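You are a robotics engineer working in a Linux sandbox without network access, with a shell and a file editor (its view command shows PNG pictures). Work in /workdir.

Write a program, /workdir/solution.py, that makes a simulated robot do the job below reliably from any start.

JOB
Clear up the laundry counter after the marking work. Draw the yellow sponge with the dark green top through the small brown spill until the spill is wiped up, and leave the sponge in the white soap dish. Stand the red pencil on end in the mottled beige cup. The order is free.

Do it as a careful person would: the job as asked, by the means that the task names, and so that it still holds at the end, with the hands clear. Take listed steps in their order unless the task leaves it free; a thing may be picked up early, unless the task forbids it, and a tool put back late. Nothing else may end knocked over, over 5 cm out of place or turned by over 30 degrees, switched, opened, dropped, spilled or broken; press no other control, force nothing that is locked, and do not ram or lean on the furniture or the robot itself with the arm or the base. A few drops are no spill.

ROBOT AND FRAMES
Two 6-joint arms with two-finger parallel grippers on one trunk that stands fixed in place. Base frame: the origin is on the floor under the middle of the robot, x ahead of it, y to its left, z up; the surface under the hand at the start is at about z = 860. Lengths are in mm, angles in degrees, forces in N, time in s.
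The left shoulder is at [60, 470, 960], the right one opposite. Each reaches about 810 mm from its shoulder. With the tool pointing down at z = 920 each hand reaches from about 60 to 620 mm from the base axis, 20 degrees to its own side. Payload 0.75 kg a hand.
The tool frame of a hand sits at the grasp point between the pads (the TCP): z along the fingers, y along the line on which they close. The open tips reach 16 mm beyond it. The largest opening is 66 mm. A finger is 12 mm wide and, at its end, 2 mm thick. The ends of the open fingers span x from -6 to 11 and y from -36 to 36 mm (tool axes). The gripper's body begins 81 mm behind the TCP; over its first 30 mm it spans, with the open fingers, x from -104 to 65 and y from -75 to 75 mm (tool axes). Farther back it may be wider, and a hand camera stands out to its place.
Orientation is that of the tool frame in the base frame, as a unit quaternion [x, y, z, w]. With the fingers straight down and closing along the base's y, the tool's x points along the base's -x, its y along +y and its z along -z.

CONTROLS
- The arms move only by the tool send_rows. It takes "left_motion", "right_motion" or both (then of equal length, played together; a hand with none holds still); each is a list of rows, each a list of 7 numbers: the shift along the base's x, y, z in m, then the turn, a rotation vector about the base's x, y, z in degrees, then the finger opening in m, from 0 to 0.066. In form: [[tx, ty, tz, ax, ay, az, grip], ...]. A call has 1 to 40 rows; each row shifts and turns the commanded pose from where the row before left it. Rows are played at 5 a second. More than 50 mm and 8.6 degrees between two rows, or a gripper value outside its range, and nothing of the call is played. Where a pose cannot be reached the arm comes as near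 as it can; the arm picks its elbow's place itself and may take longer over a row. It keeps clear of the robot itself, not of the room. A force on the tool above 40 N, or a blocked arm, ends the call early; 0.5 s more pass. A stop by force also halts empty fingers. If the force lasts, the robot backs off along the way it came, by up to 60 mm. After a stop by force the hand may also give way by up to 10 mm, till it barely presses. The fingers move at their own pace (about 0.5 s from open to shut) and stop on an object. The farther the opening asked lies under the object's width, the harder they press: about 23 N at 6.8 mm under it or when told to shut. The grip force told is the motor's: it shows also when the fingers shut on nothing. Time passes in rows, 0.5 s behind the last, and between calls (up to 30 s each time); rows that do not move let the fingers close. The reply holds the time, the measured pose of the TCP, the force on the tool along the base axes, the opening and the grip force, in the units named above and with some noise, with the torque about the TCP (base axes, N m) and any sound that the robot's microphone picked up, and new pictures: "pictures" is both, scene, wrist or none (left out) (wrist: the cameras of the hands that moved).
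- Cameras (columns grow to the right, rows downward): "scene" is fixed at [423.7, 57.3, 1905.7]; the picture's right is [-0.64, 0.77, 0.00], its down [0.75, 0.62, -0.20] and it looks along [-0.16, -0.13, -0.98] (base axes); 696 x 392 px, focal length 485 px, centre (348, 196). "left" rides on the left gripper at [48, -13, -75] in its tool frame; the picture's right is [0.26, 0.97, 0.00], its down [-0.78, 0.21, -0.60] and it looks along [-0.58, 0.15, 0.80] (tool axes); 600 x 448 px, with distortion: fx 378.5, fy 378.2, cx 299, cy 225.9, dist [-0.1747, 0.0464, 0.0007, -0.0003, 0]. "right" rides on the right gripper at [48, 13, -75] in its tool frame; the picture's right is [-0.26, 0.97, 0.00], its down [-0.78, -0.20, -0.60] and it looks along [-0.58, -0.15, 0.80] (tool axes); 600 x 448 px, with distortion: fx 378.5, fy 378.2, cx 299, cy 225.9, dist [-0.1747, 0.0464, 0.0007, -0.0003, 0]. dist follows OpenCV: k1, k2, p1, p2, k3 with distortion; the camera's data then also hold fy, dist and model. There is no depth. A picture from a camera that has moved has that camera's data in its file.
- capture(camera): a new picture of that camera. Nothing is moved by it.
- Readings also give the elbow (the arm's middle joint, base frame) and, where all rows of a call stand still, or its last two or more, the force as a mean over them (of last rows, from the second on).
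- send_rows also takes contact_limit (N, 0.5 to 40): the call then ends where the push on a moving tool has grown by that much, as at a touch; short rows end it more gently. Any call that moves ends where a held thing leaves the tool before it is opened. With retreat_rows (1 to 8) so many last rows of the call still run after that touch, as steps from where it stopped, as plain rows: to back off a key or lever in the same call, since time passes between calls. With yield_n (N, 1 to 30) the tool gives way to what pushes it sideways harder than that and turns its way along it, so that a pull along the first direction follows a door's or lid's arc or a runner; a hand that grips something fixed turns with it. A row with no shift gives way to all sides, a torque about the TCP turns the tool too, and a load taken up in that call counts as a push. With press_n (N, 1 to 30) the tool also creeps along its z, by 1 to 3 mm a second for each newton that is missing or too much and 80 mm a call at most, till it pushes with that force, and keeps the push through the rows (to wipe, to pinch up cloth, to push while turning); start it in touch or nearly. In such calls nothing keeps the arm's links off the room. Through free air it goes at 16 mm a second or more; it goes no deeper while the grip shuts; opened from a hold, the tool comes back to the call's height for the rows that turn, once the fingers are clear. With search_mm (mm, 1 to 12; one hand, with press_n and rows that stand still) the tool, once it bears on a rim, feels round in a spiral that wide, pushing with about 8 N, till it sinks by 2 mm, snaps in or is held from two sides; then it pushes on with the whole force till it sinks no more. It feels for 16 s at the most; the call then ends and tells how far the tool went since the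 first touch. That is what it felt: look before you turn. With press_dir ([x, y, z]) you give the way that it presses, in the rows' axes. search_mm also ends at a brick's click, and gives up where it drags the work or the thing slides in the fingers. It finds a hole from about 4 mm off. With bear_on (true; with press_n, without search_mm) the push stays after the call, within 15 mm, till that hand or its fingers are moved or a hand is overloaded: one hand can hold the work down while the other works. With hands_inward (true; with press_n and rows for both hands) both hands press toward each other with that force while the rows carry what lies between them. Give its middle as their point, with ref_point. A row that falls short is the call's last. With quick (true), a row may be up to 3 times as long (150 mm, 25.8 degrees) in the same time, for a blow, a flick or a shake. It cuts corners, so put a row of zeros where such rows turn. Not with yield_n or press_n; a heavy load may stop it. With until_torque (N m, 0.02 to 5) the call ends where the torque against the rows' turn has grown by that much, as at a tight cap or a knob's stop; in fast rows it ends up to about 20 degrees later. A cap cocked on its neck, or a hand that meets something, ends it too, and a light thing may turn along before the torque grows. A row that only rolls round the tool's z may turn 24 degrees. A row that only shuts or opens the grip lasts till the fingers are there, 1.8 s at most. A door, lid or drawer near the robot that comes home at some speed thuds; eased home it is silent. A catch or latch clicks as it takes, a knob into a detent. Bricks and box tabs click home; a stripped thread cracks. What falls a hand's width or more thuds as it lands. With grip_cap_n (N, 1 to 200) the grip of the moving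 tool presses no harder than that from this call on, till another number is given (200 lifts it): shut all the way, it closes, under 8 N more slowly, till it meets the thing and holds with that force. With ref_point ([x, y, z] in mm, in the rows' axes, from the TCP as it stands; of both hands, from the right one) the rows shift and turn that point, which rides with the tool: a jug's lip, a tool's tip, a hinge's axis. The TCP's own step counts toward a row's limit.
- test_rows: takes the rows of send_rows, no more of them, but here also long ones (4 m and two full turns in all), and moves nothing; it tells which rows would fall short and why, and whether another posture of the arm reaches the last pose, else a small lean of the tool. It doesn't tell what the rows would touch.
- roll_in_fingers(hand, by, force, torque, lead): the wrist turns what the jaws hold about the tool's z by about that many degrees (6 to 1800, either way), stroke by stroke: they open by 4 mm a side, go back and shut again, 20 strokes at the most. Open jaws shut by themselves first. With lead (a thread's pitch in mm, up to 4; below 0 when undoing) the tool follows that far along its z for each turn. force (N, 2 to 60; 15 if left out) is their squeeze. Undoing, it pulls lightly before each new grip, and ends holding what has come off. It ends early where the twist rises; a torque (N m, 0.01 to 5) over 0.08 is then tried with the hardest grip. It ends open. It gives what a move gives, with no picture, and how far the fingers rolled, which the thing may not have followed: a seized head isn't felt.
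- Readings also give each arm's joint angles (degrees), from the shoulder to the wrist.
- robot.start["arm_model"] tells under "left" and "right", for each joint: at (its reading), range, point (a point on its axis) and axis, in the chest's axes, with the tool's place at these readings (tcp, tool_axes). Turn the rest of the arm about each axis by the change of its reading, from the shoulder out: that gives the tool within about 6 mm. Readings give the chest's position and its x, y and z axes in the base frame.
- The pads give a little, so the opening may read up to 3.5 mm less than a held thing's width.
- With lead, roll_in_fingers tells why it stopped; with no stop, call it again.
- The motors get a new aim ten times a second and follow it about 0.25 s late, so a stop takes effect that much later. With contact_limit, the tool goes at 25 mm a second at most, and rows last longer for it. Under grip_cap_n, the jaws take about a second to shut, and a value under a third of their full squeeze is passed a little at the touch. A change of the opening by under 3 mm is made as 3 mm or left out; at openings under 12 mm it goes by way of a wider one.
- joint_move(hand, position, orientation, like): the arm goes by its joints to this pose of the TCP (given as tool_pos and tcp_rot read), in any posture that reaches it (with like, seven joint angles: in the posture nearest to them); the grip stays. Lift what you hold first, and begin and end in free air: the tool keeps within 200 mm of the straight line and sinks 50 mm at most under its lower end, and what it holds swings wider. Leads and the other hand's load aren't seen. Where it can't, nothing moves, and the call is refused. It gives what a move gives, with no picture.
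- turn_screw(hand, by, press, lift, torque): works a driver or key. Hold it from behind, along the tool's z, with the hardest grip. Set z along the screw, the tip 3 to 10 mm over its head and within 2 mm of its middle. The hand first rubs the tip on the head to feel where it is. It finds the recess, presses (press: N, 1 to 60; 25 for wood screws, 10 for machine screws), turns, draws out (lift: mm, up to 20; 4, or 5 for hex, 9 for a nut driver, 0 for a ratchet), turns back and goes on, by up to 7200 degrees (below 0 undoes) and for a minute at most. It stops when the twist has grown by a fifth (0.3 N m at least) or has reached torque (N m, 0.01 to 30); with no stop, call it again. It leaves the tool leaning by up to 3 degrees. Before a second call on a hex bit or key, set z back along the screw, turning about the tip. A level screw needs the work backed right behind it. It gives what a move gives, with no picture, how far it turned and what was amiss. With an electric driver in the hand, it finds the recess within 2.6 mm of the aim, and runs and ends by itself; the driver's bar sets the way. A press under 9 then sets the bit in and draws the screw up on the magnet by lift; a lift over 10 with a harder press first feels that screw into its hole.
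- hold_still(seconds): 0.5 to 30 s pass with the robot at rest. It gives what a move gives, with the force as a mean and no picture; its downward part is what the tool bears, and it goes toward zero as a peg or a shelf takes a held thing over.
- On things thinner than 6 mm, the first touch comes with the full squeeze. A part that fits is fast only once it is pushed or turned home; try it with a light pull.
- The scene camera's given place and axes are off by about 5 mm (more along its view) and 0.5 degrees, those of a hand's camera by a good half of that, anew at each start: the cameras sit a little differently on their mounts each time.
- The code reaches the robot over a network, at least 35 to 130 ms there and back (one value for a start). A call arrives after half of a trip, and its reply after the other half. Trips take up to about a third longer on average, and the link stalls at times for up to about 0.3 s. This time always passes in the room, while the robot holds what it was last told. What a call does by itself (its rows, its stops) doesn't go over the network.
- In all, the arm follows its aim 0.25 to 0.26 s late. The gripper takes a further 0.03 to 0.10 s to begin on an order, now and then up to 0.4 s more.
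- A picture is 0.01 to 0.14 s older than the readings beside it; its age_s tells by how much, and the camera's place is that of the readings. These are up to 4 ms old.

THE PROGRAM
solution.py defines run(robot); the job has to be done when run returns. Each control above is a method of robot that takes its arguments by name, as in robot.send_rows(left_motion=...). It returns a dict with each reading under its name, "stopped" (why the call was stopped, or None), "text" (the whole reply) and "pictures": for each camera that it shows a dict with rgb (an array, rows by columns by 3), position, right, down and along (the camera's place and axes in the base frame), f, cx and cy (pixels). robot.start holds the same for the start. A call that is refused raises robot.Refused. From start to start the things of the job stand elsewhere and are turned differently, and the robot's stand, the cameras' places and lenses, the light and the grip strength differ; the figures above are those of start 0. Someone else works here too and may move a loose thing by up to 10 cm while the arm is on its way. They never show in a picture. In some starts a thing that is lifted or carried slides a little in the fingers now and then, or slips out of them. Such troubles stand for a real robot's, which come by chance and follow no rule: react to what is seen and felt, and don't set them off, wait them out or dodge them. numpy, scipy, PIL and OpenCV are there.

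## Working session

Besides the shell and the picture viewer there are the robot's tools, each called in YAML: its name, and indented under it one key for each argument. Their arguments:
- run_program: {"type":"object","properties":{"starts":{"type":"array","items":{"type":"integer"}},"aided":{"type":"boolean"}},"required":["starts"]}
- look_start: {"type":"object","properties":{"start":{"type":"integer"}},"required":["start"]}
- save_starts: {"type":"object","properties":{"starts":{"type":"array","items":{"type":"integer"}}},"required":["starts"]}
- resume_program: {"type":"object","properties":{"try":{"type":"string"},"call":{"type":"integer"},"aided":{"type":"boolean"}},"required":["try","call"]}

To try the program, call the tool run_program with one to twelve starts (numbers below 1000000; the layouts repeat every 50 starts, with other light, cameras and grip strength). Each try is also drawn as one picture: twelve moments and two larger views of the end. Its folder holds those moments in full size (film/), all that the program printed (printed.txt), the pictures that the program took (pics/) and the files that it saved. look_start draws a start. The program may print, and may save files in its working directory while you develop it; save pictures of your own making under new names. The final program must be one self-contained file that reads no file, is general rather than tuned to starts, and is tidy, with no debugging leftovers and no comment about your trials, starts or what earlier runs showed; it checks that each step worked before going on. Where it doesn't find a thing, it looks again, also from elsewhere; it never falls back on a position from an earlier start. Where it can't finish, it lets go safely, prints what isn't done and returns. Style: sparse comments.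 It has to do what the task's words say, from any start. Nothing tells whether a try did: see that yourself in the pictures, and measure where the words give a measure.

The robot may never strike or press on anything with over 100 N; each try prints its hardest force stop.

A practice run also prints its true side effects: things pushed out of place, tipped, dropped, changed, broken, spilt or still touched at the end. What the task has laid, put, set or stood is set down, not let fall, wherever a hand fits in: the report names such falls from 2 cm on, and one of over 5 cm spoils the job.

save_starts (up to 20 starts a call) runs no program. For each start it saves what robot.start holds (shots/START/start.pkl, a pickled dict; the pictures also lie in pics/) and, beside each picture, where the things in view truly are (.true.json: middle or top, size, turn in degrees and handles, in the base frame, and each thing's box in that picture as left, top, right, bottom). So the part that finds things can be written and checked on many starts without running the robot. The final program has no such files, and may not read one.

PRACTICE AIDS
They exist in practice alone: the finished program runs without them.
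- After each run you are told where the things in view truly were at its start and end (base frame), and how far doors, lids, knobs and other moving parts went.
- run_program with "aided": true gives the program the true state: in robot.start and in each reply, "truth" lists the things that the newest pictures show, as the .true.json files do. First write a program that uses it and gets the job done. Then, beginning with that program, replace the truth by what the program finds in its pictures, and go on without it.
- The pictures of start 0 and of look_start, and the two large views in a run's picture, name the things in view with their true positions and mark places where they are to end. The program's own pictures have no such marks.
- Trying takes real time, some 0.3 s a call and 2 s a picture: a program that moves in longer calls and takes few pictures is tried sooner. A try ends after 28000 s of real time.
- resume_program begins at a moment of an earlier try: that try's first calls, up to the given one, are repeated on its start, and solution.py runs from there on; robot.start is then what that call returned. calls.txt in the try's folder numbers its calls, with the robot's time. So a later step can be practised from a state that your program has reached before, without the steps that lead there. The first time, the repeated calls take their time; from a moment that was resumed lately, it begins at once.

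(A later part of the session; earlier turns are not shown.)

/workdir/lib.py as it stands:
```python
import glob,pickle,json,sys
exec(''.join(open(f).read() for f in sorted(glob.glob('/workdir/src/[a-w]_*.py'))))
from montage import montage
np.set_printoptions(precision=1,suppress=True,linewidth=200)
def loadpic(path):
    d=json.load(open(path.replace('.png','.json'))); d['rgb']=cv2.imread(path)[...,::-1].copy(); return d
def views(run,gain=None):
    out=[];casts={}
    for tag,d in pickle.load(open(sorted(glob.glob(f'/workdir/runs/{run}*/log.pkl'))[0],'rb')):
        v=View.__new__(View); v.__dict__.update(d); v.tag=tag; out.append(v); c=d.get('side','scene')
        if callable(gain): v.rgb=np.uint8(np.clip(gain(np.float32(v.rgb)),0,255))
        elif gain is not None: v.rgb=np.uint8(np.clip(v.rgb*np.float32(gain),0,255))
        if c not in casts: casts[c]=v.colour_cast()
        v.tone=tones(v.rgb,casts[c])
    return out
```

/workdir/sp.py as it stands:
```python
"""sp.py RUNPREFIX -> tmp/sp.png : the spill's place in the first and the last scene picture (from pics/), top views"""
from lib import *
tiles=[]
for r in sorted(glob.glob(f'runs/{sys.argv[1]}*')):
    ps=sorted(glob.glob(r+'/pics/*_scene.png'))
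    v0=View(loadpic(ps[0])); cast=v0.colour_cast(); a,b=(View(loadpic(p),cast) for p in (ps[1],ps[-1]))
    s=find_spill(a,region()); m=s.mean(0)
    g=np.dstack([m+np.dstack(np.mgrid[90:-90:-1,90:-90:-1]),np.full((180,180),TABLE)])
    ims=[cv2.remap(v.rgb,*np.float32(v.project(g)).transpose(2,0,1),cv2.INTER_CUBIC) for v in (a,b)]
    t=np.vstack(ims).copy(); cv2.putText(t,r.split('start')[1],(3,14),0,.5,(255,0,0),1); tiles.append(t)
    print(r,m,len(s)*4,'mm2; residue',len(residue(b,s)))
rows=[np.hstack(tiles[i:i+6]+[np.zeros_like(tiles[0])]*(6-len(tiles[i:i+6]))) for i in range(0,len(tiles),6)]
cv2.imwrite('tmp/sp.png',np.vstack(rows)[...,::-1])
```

run_program:
  starts: [90,91,92,93,94,95,96,97,98,99]

```text
start 90: the program ran to its end; ended at 203 s after 112 calls; force stops 0; side effects: none; picture: runs/062_start90/film.png
truly, at the start (base frame, mm): sponge middle [363.0, -121.0, 876.0]; soap dish middle [507.0, -113.0, 868.0], turned 103.0 degrees; eye pencil middle [380.0, 252.0, 864.0], turned 167.0 degrees; brush cup middle [540.0, 138.0, 905.0], turned -76.0 degrees; ultrasonic cleaner start button middle [521.0, 320.0, 909.0], slid to -0.0 (shut 0.0, open 4.0); ultrasonic cleaner lid middle [608.0, 360.0, 984.0], turned to -0.0 degrees (shut 0.0, open 105.0); ultrasonic cleaner middle [592.0, 360.0, 920.0], turned -90.0 degrees; battery charger middle [650.0, 100.0, 875.0], turned -90.0 degrees; green wiping cloth middle [412.0, -422.0, 863.0], its own corners [[313.0, -318.0, 863.0], [307.0, -516.0, 863.0], [506.0, -522.0, 864.0], [512.0, -325.0, 865.0]], 100% lying open
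truly, at the end (base frame, mm): sponge middle [507.0, -114.0, 880.0]; soap dish middle [507.0, -113.0, 868.0], turned 103.0 degrees; eye pencil middle [521.0, 137.0, 931.0], turned -105.0 degrees; brush cup middle [540.0, 138.0, 905.0], turned -76.0 degrees; green wiping cloth middle [412.0, -422.0, 863.0], its own corners [[313.0, -318.0, 863.0], [307.0, -516.0, 863.0], [506.0, -522.0, 864.0], [512.0, -325.0, 865.0]], 100% lying open; ultrasonic cleaner start button middle [521.0, 320.0, 909.0], slid to -0.0 (shut 0.0, open 4.0); towel warmer door middle [577.0, -661.0, 1059.0], turned to 0.0 degrees (shut 0.0, open 110.0)
truly, parts that move: ultrasonic cleaner start button slides from 0 (shut) to 4 (open) mm: -0 at the start, -0 to -0 on the way, -0 at the end; ultrasonic cleaner lid turns from 0 (shut) to 105 (open) degrees: -0 at the start, -0 to -0 on the way, -0 at the end; towel warmer door turns from 0 (shut) to 110 (open) degrees: 0 at the start, 0 to 0 on the way, 0 at the end; hand vacuum power button slides from 0 (shut) to 2 (open) mm: -0 at the start, -0 to -0 on the way, -0 at the end; battery charger spring contact slides from 0 (shut) to 4 (open) mm: -0 at the start, -0 to -0 on the way, -0 at the end; laundry chest top drawer slides from 0 (shut) to 420 (open) mm: 0 at the start, 0 to 0 on the way, 0 at the end
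Done: wiping up the spill.
Done: leaving the sponge in the soap dish.
Done: standing the pencil in the cup.

start 91: the program ran to its end; ended at 203 s after 111 calls; force stops 0; side effects: none; picture: runs/062_start91/film.png
truly, at the start (base frame, mm): sponge middle [388.0, -15.0, 876.0]; soap dish middle [487.0, -255.0, 868.0], turned 178.0 degrees; eye pencil middle [461.0, 133.0, 864.0], turned -56.0 degrees; brush cup middle [415.0, 231.0, 905.0], turned 83.0 degrees; ultrasonic cleaner start button middle [571.0, 320.0, 909.0], slid to -0.0 (shut 0.0, open 4.0)
truly, at the end (base frame, mm): sponge middle [488.0, -256.0, 880.0]; soap dish middle [487.0, -255.0, 868.0], turned 178.0 degrees; eye pencil middle [413.0, 228.0, 933.0], turned 15.0 degrees; brush cup middle [415.0, 231.0, 905.0], turned 83.0 degrees; green wiping cloth middle [462.0, -422.0, 863.0], its own corners [[363.0, -318.0, 863.0], [357.0, -516.0, 863.0], [556.0, -522.0, 864.0], [562.0, -325.0, 865.0]], 100% lying open; ultrasonic cleaner start button middle [571.0, 320.0, 909.0], slid to -0.0 (shut 0.0, open 4.0)
truly, parts that move: ultrasonic cleaner start button slides from 0 (shut) to 4 (open) mm: -0 at the start, -0 to -0 on the way, -0 at the end; ultrasonic cleaner lid turns from 0 (shut) to 105 (open) degrees: -0 at the start, -0 to -0 on the way, -0 at the end; towel warmer door turns from 0 (shut) to 110 (open) degrees: 0 at the start, 0 to 0 on the way, 0 at the end; battery charger spring contact slides from 0 (shut) to 4 (open) mm: -0 at the start, -0 to -0 on the way, -0 at the end; cleaning cupboard right door turns from 0 (shut) to 100 (open) degrees: 0 at the start, 0 to 0 on the way, 0 at the end; hand vacuum power button slides from 0 (shut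) to 2 (open) mm: -0 at the start, -0 to -0 on the way, -0 at the end
Done: wiping up the spill.
Done: leaving the sponge in the soap dish.
Done: standing the pencil in the cup.

start 92: the program ran to its end; ended at 199 s after 112 calls; force stops 0; side effects: none; picture: runs/062_start92/film.png
truly, at the start (base frame, mm): sponge middle [358.0, -49.0, 876.0]; soap dish middle [404.0, -282.0, 868.0], turned -176.0 degrees; eye pencil middle [460.0, 97.0, 864.0], turned -89.0 degrees; brush cup middle [506.0, 162.0, 905.0], turned -24.0 degrees; ultrasonic cleaner start button middle [521.0, 270.0, 909.0], slid to -0.0 (shut 0.0, open 4.0); ultrasonic cleaner lid middle [608.0, 310.0, 984.0], turned to -0.0 degrees (shut 0.0, open 105.0); ultrasonic cleaner middle [592.0, 310.0, 920.0], turned -90.0 degrees
truly, at the end (base frame, mm): sponge middle [406.0, -283.0, 880.0]; soap dish middle [404.0, -282.0, 868.0], turned -176.0 degrees; eye pencil middle [506.0, 165.0, 933.0], turned 83.0 degrees; brush cup middle [506.0, 162.0, 905.0], turned -24.0 degrees; green wiping cloth middle [412.0, -472.0, 863.0], its own corners [[313.0, -368.0, 863.0], [307.0, -566.0, 863.0], [506.0, -572.0, 864.0], [512.0, -375.0, 865.0]], 100% lying open; ultrasonic cleaner start button middle [521.0, 270.0, 909.0], slid to -0.0 (shut 0.0, open 4.0); towel warmer door middle [577.0, -711.0, 1059.0], turned to 0.0 degrees (shut 0.0, open 110.0); ultrasonic cleaner lid middle [608.0, 310.0, 984.0], turned to -0.0 degrees (shut 0.0, open 105.0)
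truly, parts that move: ultrasonic cleaner start button slides from 0 (shut) to 4 (open) mm: -0 at the start, -0 to -0 on the way, -0 at the end; ultrasonic cleaner lid turns from 0 (shut) to 105 (open) degrees: -0 at the start, -0 to -0 on the way, -0 at the end; towel warmer door turns from 0 (shut) to 110 (open) degrees: 0 at the start, 0 to 0 on the way, 0 at the end; hand vacuum power button slides from 0 (shut) to 2 (open) mm: -0 at the start, -0 to -0 on the way, -0 at the end; battery charger spring contact slides from 0 (shut) to 4 (open) mm: -0 at the start, -0 to -0 on the way, -0 at the end
Done: wiping up the spill.
Done: leaving the sponge in the soap dish.
Done: standing the pencil in the cup.

start 93: the program ran to its end; ended at 208 s after 110 calls; force stops 0; side effects: none; picture: runs/062_start93/film.png
truly, at the start (base frame, mm): sponge middle [410.0, -151.0, 876.0]; soap dish middle [657.0, -144.0, 868.0], turned 177.0 degrees; eye pencil middle [418.0, 115.0, 864.0], turned -100.0 degrees; brush cup middle [485.0, 244.0, 905.0], turned -6.0 degrees; ultrasonic cleaner start button middle [571.0, 320.0, 909.0], slid to -0.0 (shut 0.0, open 4.0)
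truly, at the end (base frame, mm): sponge middle [659.0, -143.0, 880.0]; soap dish middle [657.0, -144.0, 868.0], turned 177.0 degrees; eye pencil middle [490.0, 239.0, 923.0], turned -165.0 degrees; brush cup middle [485.0, 244.0, 905.0], turned -6.0 degrees; mixing cup middle [470.0, 600.0, 903.0], turned -90.0 degrees; green wiping cloth middle [462.0, -422.0, 863.0], its own corners [[363.0, -318.0, 863.0], [357.0, -516.0, 863.0], [556.0, -522.0, 864.0], [562.0, -325.0, 865.0]], 100% lying open; ultrasonic cleaner start button middle [571.0, 320.0, 909.0], slid to -0.0 (shut 0.0, open 4.0)
truly, parts that move: ultrasonic cleaner start button slides from 0 (shut) to 4 (open) mm: -0 at the start, -0 to -0 on the way, -0 at the end; ultrasonic cleaner lid turns from 0 (shut) to 105 (open) degrees: -0 at the start, -0 to -0 on the way, -0 at the end; towel warmer door turns from 0 (shut) to 110 (open) degrees: 0 at the start, 0 to 0 on the way, 0 at the end; hand vacuum power button slides from 0 (shut) to 2 (open) mm: -0 at the start, -0 to -0 on the way, -0 at the end; battery charger spring contact slides from 0 (shut) to 4 (open) mm: -0 at the start, -0 to -0 on the way, -0 at the end; cleaning cupboard right door turns from 0 (shut) to 100 (open) degrees: 0 at the start, 0 to 0 on the way, 0 at the end
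Done: wiping up the spill.
Done: leaving the sponge in the soap dish.
Done: standing the pencil in the cup.

start 94: the program ran to its end; ended at 207 s after 117 calls; force stops 0; side effects: none; picture: runs/062_start94/film.png
truly, at the start (base frame, mm): sponge middle [575.0, -144.0, 876.0]; soap dish middle [413.0, -226.0, 868.0], turned 159.0 degrees; eye pencil middle [317.0, 30.0, 864.0], turned -37.0 degrees; brush cup middle [429.0, 305.0, 905.0], turned -26.0 degrees; towel warmer door middle [577.0, -711.0, 1059.0], turned to 0.0 degrees (shut 0.0, open 110.0); green wiping cloth middle [412.0, -472.0, 863.0], its own corners [[313.0, -368.0, 863.0], [307.0, -566.0, 863.0], [506.0, -572.0, 864.0], [512.0, -375.0, 865.0]], 100% lying open; ultrasonic cleaner start button middle [521.0, 270.0, 909.0], slid to -0.0 (shut 0.0, open 4.0); ultrasonic cleaner lid middle [608.0, 310.0, 984.0], turned to -0.0 degrees (shut 0.0, open 105.0); towel warmer switch middle [578.0, -860.0, 894.0], turned to -7.0 degrees (shut -7.0, open 7.0)
truly, at the end (base frame, mm): sponge middle [412.0, -227.0, 880.0]; soap dish middle [413.0, -226.0, 868.0], turned 159.0 degrees; eye pencil middle [434.0, 300.0, 923.0], turned -124.0 degrees; brush cup middle [429.0, 305.0, 905.0], turned -26.0 degrees; mixing cup middle [420.0, 550.0, 903.0], turned -90.0 degrees; green wiping cloth middle [412.0, -472.0, 863.0], its own corners [[313.0, -368.0, 863.0], [307.0, -566.0, 863.0], [506.0, -572.0, 864.0], [512.0, -375.0, 865.0]], 100% lying open; ultrasonic cleaner start button middle [521.0, 270.0, 909.0], slid to -0.0 (shut 0.0, open 4.0); towel warmer door middle [577.0, -711.0, 1059.0], turned to 0.0 degrees (shut 0.0, open 110.0); ultrasonic cleaner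 lid middle [608.0, 310.0, 984.0], turned to -0.0 degrees (shut 0.0, open 105.0)
truly, parts that move: towel warmer door turns from 0 (shut) to 110 (open) degrees: 0 at the start, 0 to 0 on the way, 0 at the end; ultrasonic cleaner start button slides from 0 (shut) to 4 (open) mm: -0 at the start, -0 to -0 on the way, -0 at the end; ultrasonic cleaner lid turns from 0 (shut) to 105 (open) degrees: -0 at the start, -0 to -0 on the way, -0 at the end; towel warmer switch turns from -7 (shut) to 7 (open) degrees: -7 at the start, -7 to -7 on the way, -7 at the end; hand vacuum power button slides from 0 (shut) to 2 (open) mm: -0 at the start, -0 to -0 on the way, -0 at the end; battery charger spring contact slides from 0 (shut) to 4 (open) mm: -0 at the start, -0 to -0 on the way, -0 at the end; glass cleaner spray trigger turns from 0 (shut) to 24 (open) degrees: -0 at the start, -0 to -0 on the way, -0 at the end; sensor soap dispenser switch turns from -11 (shut) to 11 (open) degrees: -11 at the start, -11 to -11 on the way, -11 at the end
Done: wiping up the spill.
Done: leaving the sponge in the soap dish.
Done: standing the pencil in the cup.

start 95: the program ran to its end; ended at 203 s after 108 calls; force stops 0; side effects: none; picture: runs/062_start95/film.png
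truly, at the start (base frame, mm): sponge middle [549.0, -127.0, 876.0]; soap dish middle [582.0, -275.0, 868.0], turned -72.0 degrees; eye pencil middle [365.0, 34.0, 864.0], turned -173.0 degrees; brush cup middle [409.0, 299.0, 905.0], turned -171.0 degrees; towel warmer door middle [577.0, -661.0, 1059.0], turned to 0.0 degrees (shut 0.0, open 110.0); green wiping cloth middle [412.0, -422.0, 863.0], its own corners [[313.0, -318.0, 863.0], [307.0, -516.0, 863.0], [506.0, -522.0, 864.0], [512.0, -325.0, 865.0]], 100% lying open; ultrasonic cleaner start button middle [521.0, 320.0, 909.0], slid to -0.0 (shut 0.0, open 4.0); towel warmer switch middle [578.0, -810.0, 894.0], turned to -7.0 degrees (shut -7.0, open 7.0)
truly, at the end (base frame, mm): sponge middle [584.0, -272.0, 880.0]; soap dish middle [582.0, -275.0, 868.0], turned -72.0 degrees; eye pencil middle [414.0, 293.0, 923.0], turned -145.0 degrees; brush cup middle [409.0, 299.0, 905.0], turned -171.0 degrees; mixing cup middle [420.0, 600.0, 903.0], turned -90.0 degrees; green wiping cloth middle [412.0, -422.0, 863.0], its own corners [[313.0, -318.0, 863.0], [307.0, -516.0, 863.0], [506.0, -522.0, 864.0], [512.0, -325.0, 865.0]], 100% lying open; ultrasonic cleaner start button middle [521.0, 320.0, 909.0], slid to -0.0 (shut 0.0, open 4.0); towel warmer door middle [577.0, -661.0, 1059.0], turned to 0.0 degrees (shut 0.0, open 110.0); ultrasonic cleaner lid middle [608.0, 360.0, 984.0], turned to -0.0 degrees (shut 0.0, open 105.0); ultrasonic cleaner middle [592.0, 360.0, 920.0], turned -90.0 degrees
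truly, parts that move: towel warmer door turns from 0 (shut) to 110 (open) degrees: 0 at the start, 0 to 0 on the way, 0 at the end; ultrasonic cleaner start button slides from 0 (shut) to 4 (open) mm: -0 at the start, -0 to -0 on the way, -0 at the end; towel warmer switch turns from -7 (shut) to 7 (open) degrees: -7 at the start, -7 to -7 on the way, -7 at the end; ultrasonic cleaner lid turns from 0 (shut) to 105 (open) degrees: -0 at the start, -0 to -0 on the way, -0 at the end; battery charger spring contact slides from 0 (shut) to 4 (open) mm: -0 at the start, -0 to -0 on the way, -0 at the end; hand vacuum power button slides from 0 (shut) to 2 (open) mm: -0 at the start, -0 to -0 on the way, -0 at the end; sensor soap dispenser switch turns from -11 (shut) to 11 (open) degrees: -11 at the start, -11 to -11 on the way, -11 at the end
Done: wiping up the spill.
Done: leaving the sponge in the soap dish.
Done: standing the pencil in the cup.

start 96: the program ran to its end; ended at 257 s after 141 calls; force stops 0; side effects: none; picture: runs/062_start96/film.png
truly, at the start (base frame, mm): sponge middle [366.0, -31.0, 876.0]; soap dish middle [482.0, -63.0, 868.0], turned -89.0 degrees; eye pencil middle [408.0, 286.0, 864.0], turned -25.0 degrees; brush cup middle [507.0, 234.0, 905.0], turned 114.0 degrees; towel warmer door middle [577.0, -611.0, 1059.0], turned to 0.0 degrees (shut 0.0, open 110.0); green wiping cloth middle [412.0, -372.0, 863.0], its own corners [[313.0, -268.0, 863.0], [307.0, -466.0, 863.0], [506.0, -472.0, 864.0], [512.0, -275.0, 865.0]], 100% lying open; ultrasonic cleaner start button middle [521.0, 370.0, 909.0], slid to -0.0 (shut 0.0, open 4.0); ultrasonic cleaner lid middle [608.0, 410.0, 984.0], turned to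 -0.0 degrees (shut 0.0, open 105.0); ultrasonic cleaner middle [592.0, 410.0, 920.0], turned -90.0 degrees; battery charger middle [650.0, 150.0, 875.0], turned -90.0 degrees
truly, at the end (base frame, mm): sponge middle [483.0, -63.0, 880.0]; soap dish middle [482.0, -63.0, 868.0], turned -89.0 degrees; eye pencil middle [510.0, 240.0, 933.0], turned 96.0 degrees; brush cup middle [507.0, 234.0, 905.0], turned 115.0 degrees; mixing cup middle [420.0, 650.0, 903.0], turned -90.0 degrees; green wiping cloth middle [412.0, -372.0, 863.0], its own corners [[313.0, -268.0, 863.0], [307.0, -466.0, 863.0], [506.0, -472.0, 864.0], [512.0, -275.0, 865.0]], 100% lying open; ultrasonic cleaner start button middle [521.0, 370.0, 909.0], slid to -0.0 (shut 0.0, open 4.0); towel warmer door middle [577.0, -611.0, 1059.0], turned to 0.0 degrees (shut 0.0, open 110.0); ultrasonic cleaner lid middle [608.0, 410.0, 984.0], turned to -0.0 degrees (shut 0.0, open 105.0); ultrasonic cleaner middle [592.0, 410.0, 920.0], turned -90.0 degrees
truly, parts that move: towel warmer door turns from 0 (shut) to 110 (open) degrees: 0 at the start, 0 to 0 on the way, 0 at the end; ultrasonic cleaner start button slides from 0 (shut) to 4 (open) mm: -0 at the start, -0 to -0 on the way, -0 at the end; ultrasonic cleaner lid turns from 0 (shut) to 105 (open) degrees: -0 at the start, -0 to -0 on the way, -0 at the end; battery charger spring contact slides from 0 (shut) to 4 (open) mm: -0 at the start, -0 to -0 on the way, -0 at the end; cleaning cupboard right door turns from 0 (shut) to 100 (open) degrees: 0 at the start, 0 to 0 on the way, 0 at the end; hand vacuum power button slides from 0 (shut) to 2 (open) mm: -0 at the start, -0 to -0 on the way, -0 at the end; laundry chest top drawer slides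 from 0 (shut) to 420 (open) mm: 0 at the start, 0 to 0 on the way, 0 at the end
Trouble: a finger came down on the sponge.
Done: wiping up the spill.
Done: leaving the sponge in the soap dish.
Done: standing the pencil in the cup.

start 97: the program ran to its end; ended at 220 s after 122 calls; force stops 0; side effects: none; picture: runs/062_start97/film.png
truly, at the start (base frame, mm): sponge middle [320.0, -144.0, 876.0]; soap dish middle [380.0, -282.0, 868.0], turned -30.0 degrees; eye pencil middle [342.0, -48.0, 864.0], turned -91.0 degrees; brush cup middle [383.0, 173.0, 905.0], turned 2.0 degrees; ultrasonic cleaner start button middle [521.0, 270.0, 909.0], slid to -0.0 (shut 0.0, open 4.0); green wiping cloth middle [412.0, -472.0, 863.0], its own corners [[313.0, -368.0, 863.0], [307.0, -566.0, 863.0], [506.0, -572.0, 864.0], [512.0, -375.0, 865.0]], 100% lying open; ultrasonic cleaner lid middle [608.0, 310.0, 984.0], turned to -0.0 degrees (shut 0.0, open 105.0)
truly, at the end (base frame, mm): sponge middle [379.0, -282.0, 880.0]; soap dish middle [380.0, -282.0, 868.0], turned -30.0 degrees; eye pencil middle [380.0, 173.0, 933.0], turned -8.0 degrees; brush cup middle [383.0, 173.0, 905.0], turned 2.0 degrees; mixing cup middle [420.0, 550.0, 903.0], turned -90.0 degrees; green wiping cloth middle [412.0, -472.0, 863.0], its own corners [[313.0, -368.0, 863.0], [307.0, -566.0, 863.0], [506.0, -572.0, 864.0], [512.0, -375.0, 865.0]], 100% lying open; ultrasonic cleaner start button middle [521.0, 270.0, 909.0], slid to -0.0 (shut 0.0, open 4.0); towel warmer door middle [577.0, -711.0, 1059.0], turned to 0.0 degrees (shut 0.0, open 110.0); ultrasonic cleaner lid middle [608.0, 310.0, 984.0], turned to -0.0 degrees (shut 0.0, open 105.0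)
truly, parts that move: ultrasonic cleaner start button slides from 0 (shut) to 4 (open) mm: -0 at the start, -0 to -0 on the way, -0 at the end; ultrasonic cleaner lid turns from 0 (shut) to 105 (open) degrees: -0 at the start, -0 to -0 on the way, -0 at the end; towel warmer door turns from 0 (shut) to 110 (open) degrees: 0 at the start, 0 to 0 on the way, 0 at the end; battery charger spring contact slides from 0 (shut) to 4 (open) mm: -0 at the start, -0 to -0 on the way, -0 at the end; mending chest top drawer slides from 0 (shut) to 420 (open) mm: 0 at the start, 0 to 0 on the way, 0 at the end; hand vacuum power button slides from 0 (shut) to 2 (open) mm: -0 at the start, -0 to -0 on the way, -0 at the end; cleaning cupboard right door turns from 0 (shut) to 100 (open) degrees: 0 at the start, 0 to 0 on the way, 0 at the end
Done: wiping up the spill.
Done: leaving the sponge in the soap dish.
Done: standing the pencil in the cup.

start 98: the program ran to its end; ended at 268 s after 140 calls; force stops 0; side effects: none; picture: runs/062_start98/film.png
truly, at the start (base frame, mm): sponge middle [343.0, -74.0, 876.0]; soap dish middle [592.0, -181.0, 868.0], turned -120.0 degrees; eye pencil middle [505.0, 102.0, 864.0], turned 176.0 degrees; brush cup middle [396.0, 287.0, 905.0], turned 111.0 degrees; ultrasonic cleaner start button middle [521.0, 270.0, 909.0], slid to -0.0 (shut 0.0, open 4.0); ultrasonic cleaner lid middle [608.0, 310.0, 984.0], turned to -0.0 degrees (shut 0.0, open 105.0)
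truly, at the end (base frame, mm): sponge middle [594.0, -179.0, 880.0]; soap dish middle [592.0, -181.0, 868.0], turned -120.0 degrees; eye pencil middle [398.0, 280.0, 923.0], turned -141.0 degrees; brush cup middle [396.0, 287.0, 905.0], turned 111.0 degrees; green wiping cloth middle [412.0, -472.0, 863.0], its own corners [[313.0, -368.0, 863.0], [307.0, -566.0, 863.0], [506.0, -572.0, 864.0], [512.0, -375.0, 865.0]], 100% lying open; ultrasonic cleaner start button middle [521.0, 270.0, 909.0], slid to -0.0 (shut 0.0, open 4.0); towel warmer door middle [577.0, -711.0, 1059.0], turned to 0.0 degrees (shut 0.0, open 110.0); ultrasonic cleaner lid middle [608.0, 310.0, 984.0], turned to -0.0 degrees (shut 0.0, open 105.0)
truly, parts that move: ultrasonic cleaner start button slides from 0 (shut) to 4 (open) mm: -0 at the start, -0 to -0 on the way, -0 at the end; ultrasonic cleaner lid turns from 0 (shut) to 105 (open) degrees: -0 at the start, -0 to -0 on the way, -0 at the end; towel warmer door turns from 0 (shut) to 110 (open) degrees: 0 at the start, 0 to 0 on the way, 0 at the end; hand vacuum power button slides from 0 (shut) to 2 (open) mm: -0 at the start, -0 to -0 on the way, -0 at the end; battery charger spring contact slides from 0 (shut) to 4 (open) mm: -0 at the start, -0 to -0 on the way, -0 at the end; sensor soap dispenser switch turns from -11 (shut) to 11 (open) degrees: -11 at the start, -11 to -11 on the way, -11 at the end; glass cleaner spray trigger turns from 0 (shut) to 24 (open) degrees: -0 at the start, -0 to -0 on the way, -0 at the end
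Done: wiping up the spill.
Done: leaving the sponge in the soap dish.
Done: standing the pencil in the cup.

start 99: the program ran to its end; ended at 278 s after 147 calls; force stops 0; side effects: none; picture: runs/062_start99/film.png
truly, at the start (base frame, mm): sponge middle [315.0, -8.0, 876.0]; soap dish middle [601.0, -215.0, 868.0], turned -32.0 degrees; eye pencil middle [506.0, 228.0, 864.0], turned 114.0 degrees; brush cup middle [402.0, 399.0, 905.0], turned 41.0 degrees; ultrasonic cleaner start button middle [521.0, 370.0, 909.0], slid to -0.0 (shut 0.0, open 4.0); ultrasonic cleaner lid middle [608.0, 410.0, 984.0], turned to -0.0 degrees (shut 0.0, open 105.0); green wiping cloth middle [412.0, -372.0, 863.0], its own corners [[313.0, -268.0, 863.0], [307.0, -466.0, 863.0], [506.0, -472.0, 864.0], [512.0, -275.0, 865.0]], 100% lying open; battery charger middle [650.0, 150.0, 875.0], turned -90.0 degrees; ultrasonic cleaner middle [592.0, 410.0, 920.0], turned -90.0 degrees
truly, at the end (base frame, mm): sponge middle [600.0, -215.0, 880.0]; soap dish middle [601.0, -215.0, 868.0], turned -32.0 degrees; eye pencil middle [407.0, 393.0, 923.0], turned -150.0 degrees; brush cup middle [402.0, 399.0, 905.0], turned 41.0 degrees; green wiping cloth middle [412.0, -372.0, 863.0], its own corners [[313.0, -268.0, 863.0], [307.0, -466.0, 863.0], [506.0, -472.0, 864.0], [512.0, -275.0, 865.0]], 100% lying open; ultrasonic cleaner start button middle [521.0, 370.0, 909.0], slid to -0.0 (shut 0.0, open 4.0); towel warmer door middle [577.0, -611.0, 1059.0], turned to 0.0 degrees (shut 0.0, open 110.0); ultrasonic cleaner lid middle [608.0, 410.0, 984.0], turned to -0.0 degrees (shut 0.0, open 105.0); ultrasonic cleaner middle [592.0, 410.0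, 920.0], turned -90.0 degrees
truly, parts that move: ultrasonic cleaner start button slides from 0 (shut) to 4 (open) mm: -0 at the start, -0 to -0 on the way, -0 at the end; ultrasonic cleaner lid turns from 0 (shut) to 105 (open) degrees: -0 at the start, -0 to -0 on the way, -0 at the end; towel warmer door turns from 0 (shut) to 110 (open) degrees: 0 at the start, 0 to 0 on the way, 0 at the end; battery charger spring contact slides from 0 (shut) to 4 (open) mm: -0 at the start, -0 to -0 on the way, -0 at the end; cleaning cupboard right door turns from 0 (shut) to 100 (open) degrees: 0 at the start, 0 to 0 on the way, 0 at the end; hand vacuum power button slides from 0 (shut) to 2 (open) mm: -0 at the start, -0 to -0 on the way, -0 at the end; glass cleaner spray trigger turns from 0 (shut) to 24 (open) degrees: -0 at the start, -0 to -0 on the way, -0 at the end; sensor soap dispenser switch turns from -11 (shut) to 11 (open) degrees: -11 at the start, -11 to -11 on the way, -11 at the end
Trouble: the dish is not where it was.
Done: wiping up the spill.
Done: leaving the sponge in the soap dish.
Done: standing the pencil in the cup.
```

```bash
cd /workdir && PYTHONPATH=.:$PYTHONPATH python3 sp.py 062 && cp solution.py tmp/solution_062.py
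```

```text
runs/062_start90 [485.5  22.6] 2312 mm2; residue 0
runs/062_start91 [526.1  24.2] 2280 mm2; residue 0
runs/062_start92 [489.8 -38.5] 2416 mm2; residue 0
runs/062_start93 [545.8  21.1] 2232 mm2; residue 0
runs/062_start94 [468.9 -37.9] 2120 mm2; residue 0
runs/062_start95 [485.7  22.5] 2068 mm2; residue 0
runs/062_start96 [479.3  69.9] 2156 mm2; residue 0
runs/062_start97 [475.7 -28.8] 2424 mm2; residue 0
runs/062_start98 [481.2 -27.9] 2348 mm2; residue 0
runs/062_start99 [474.5  68.6] 2064 mm2; residue 0
```

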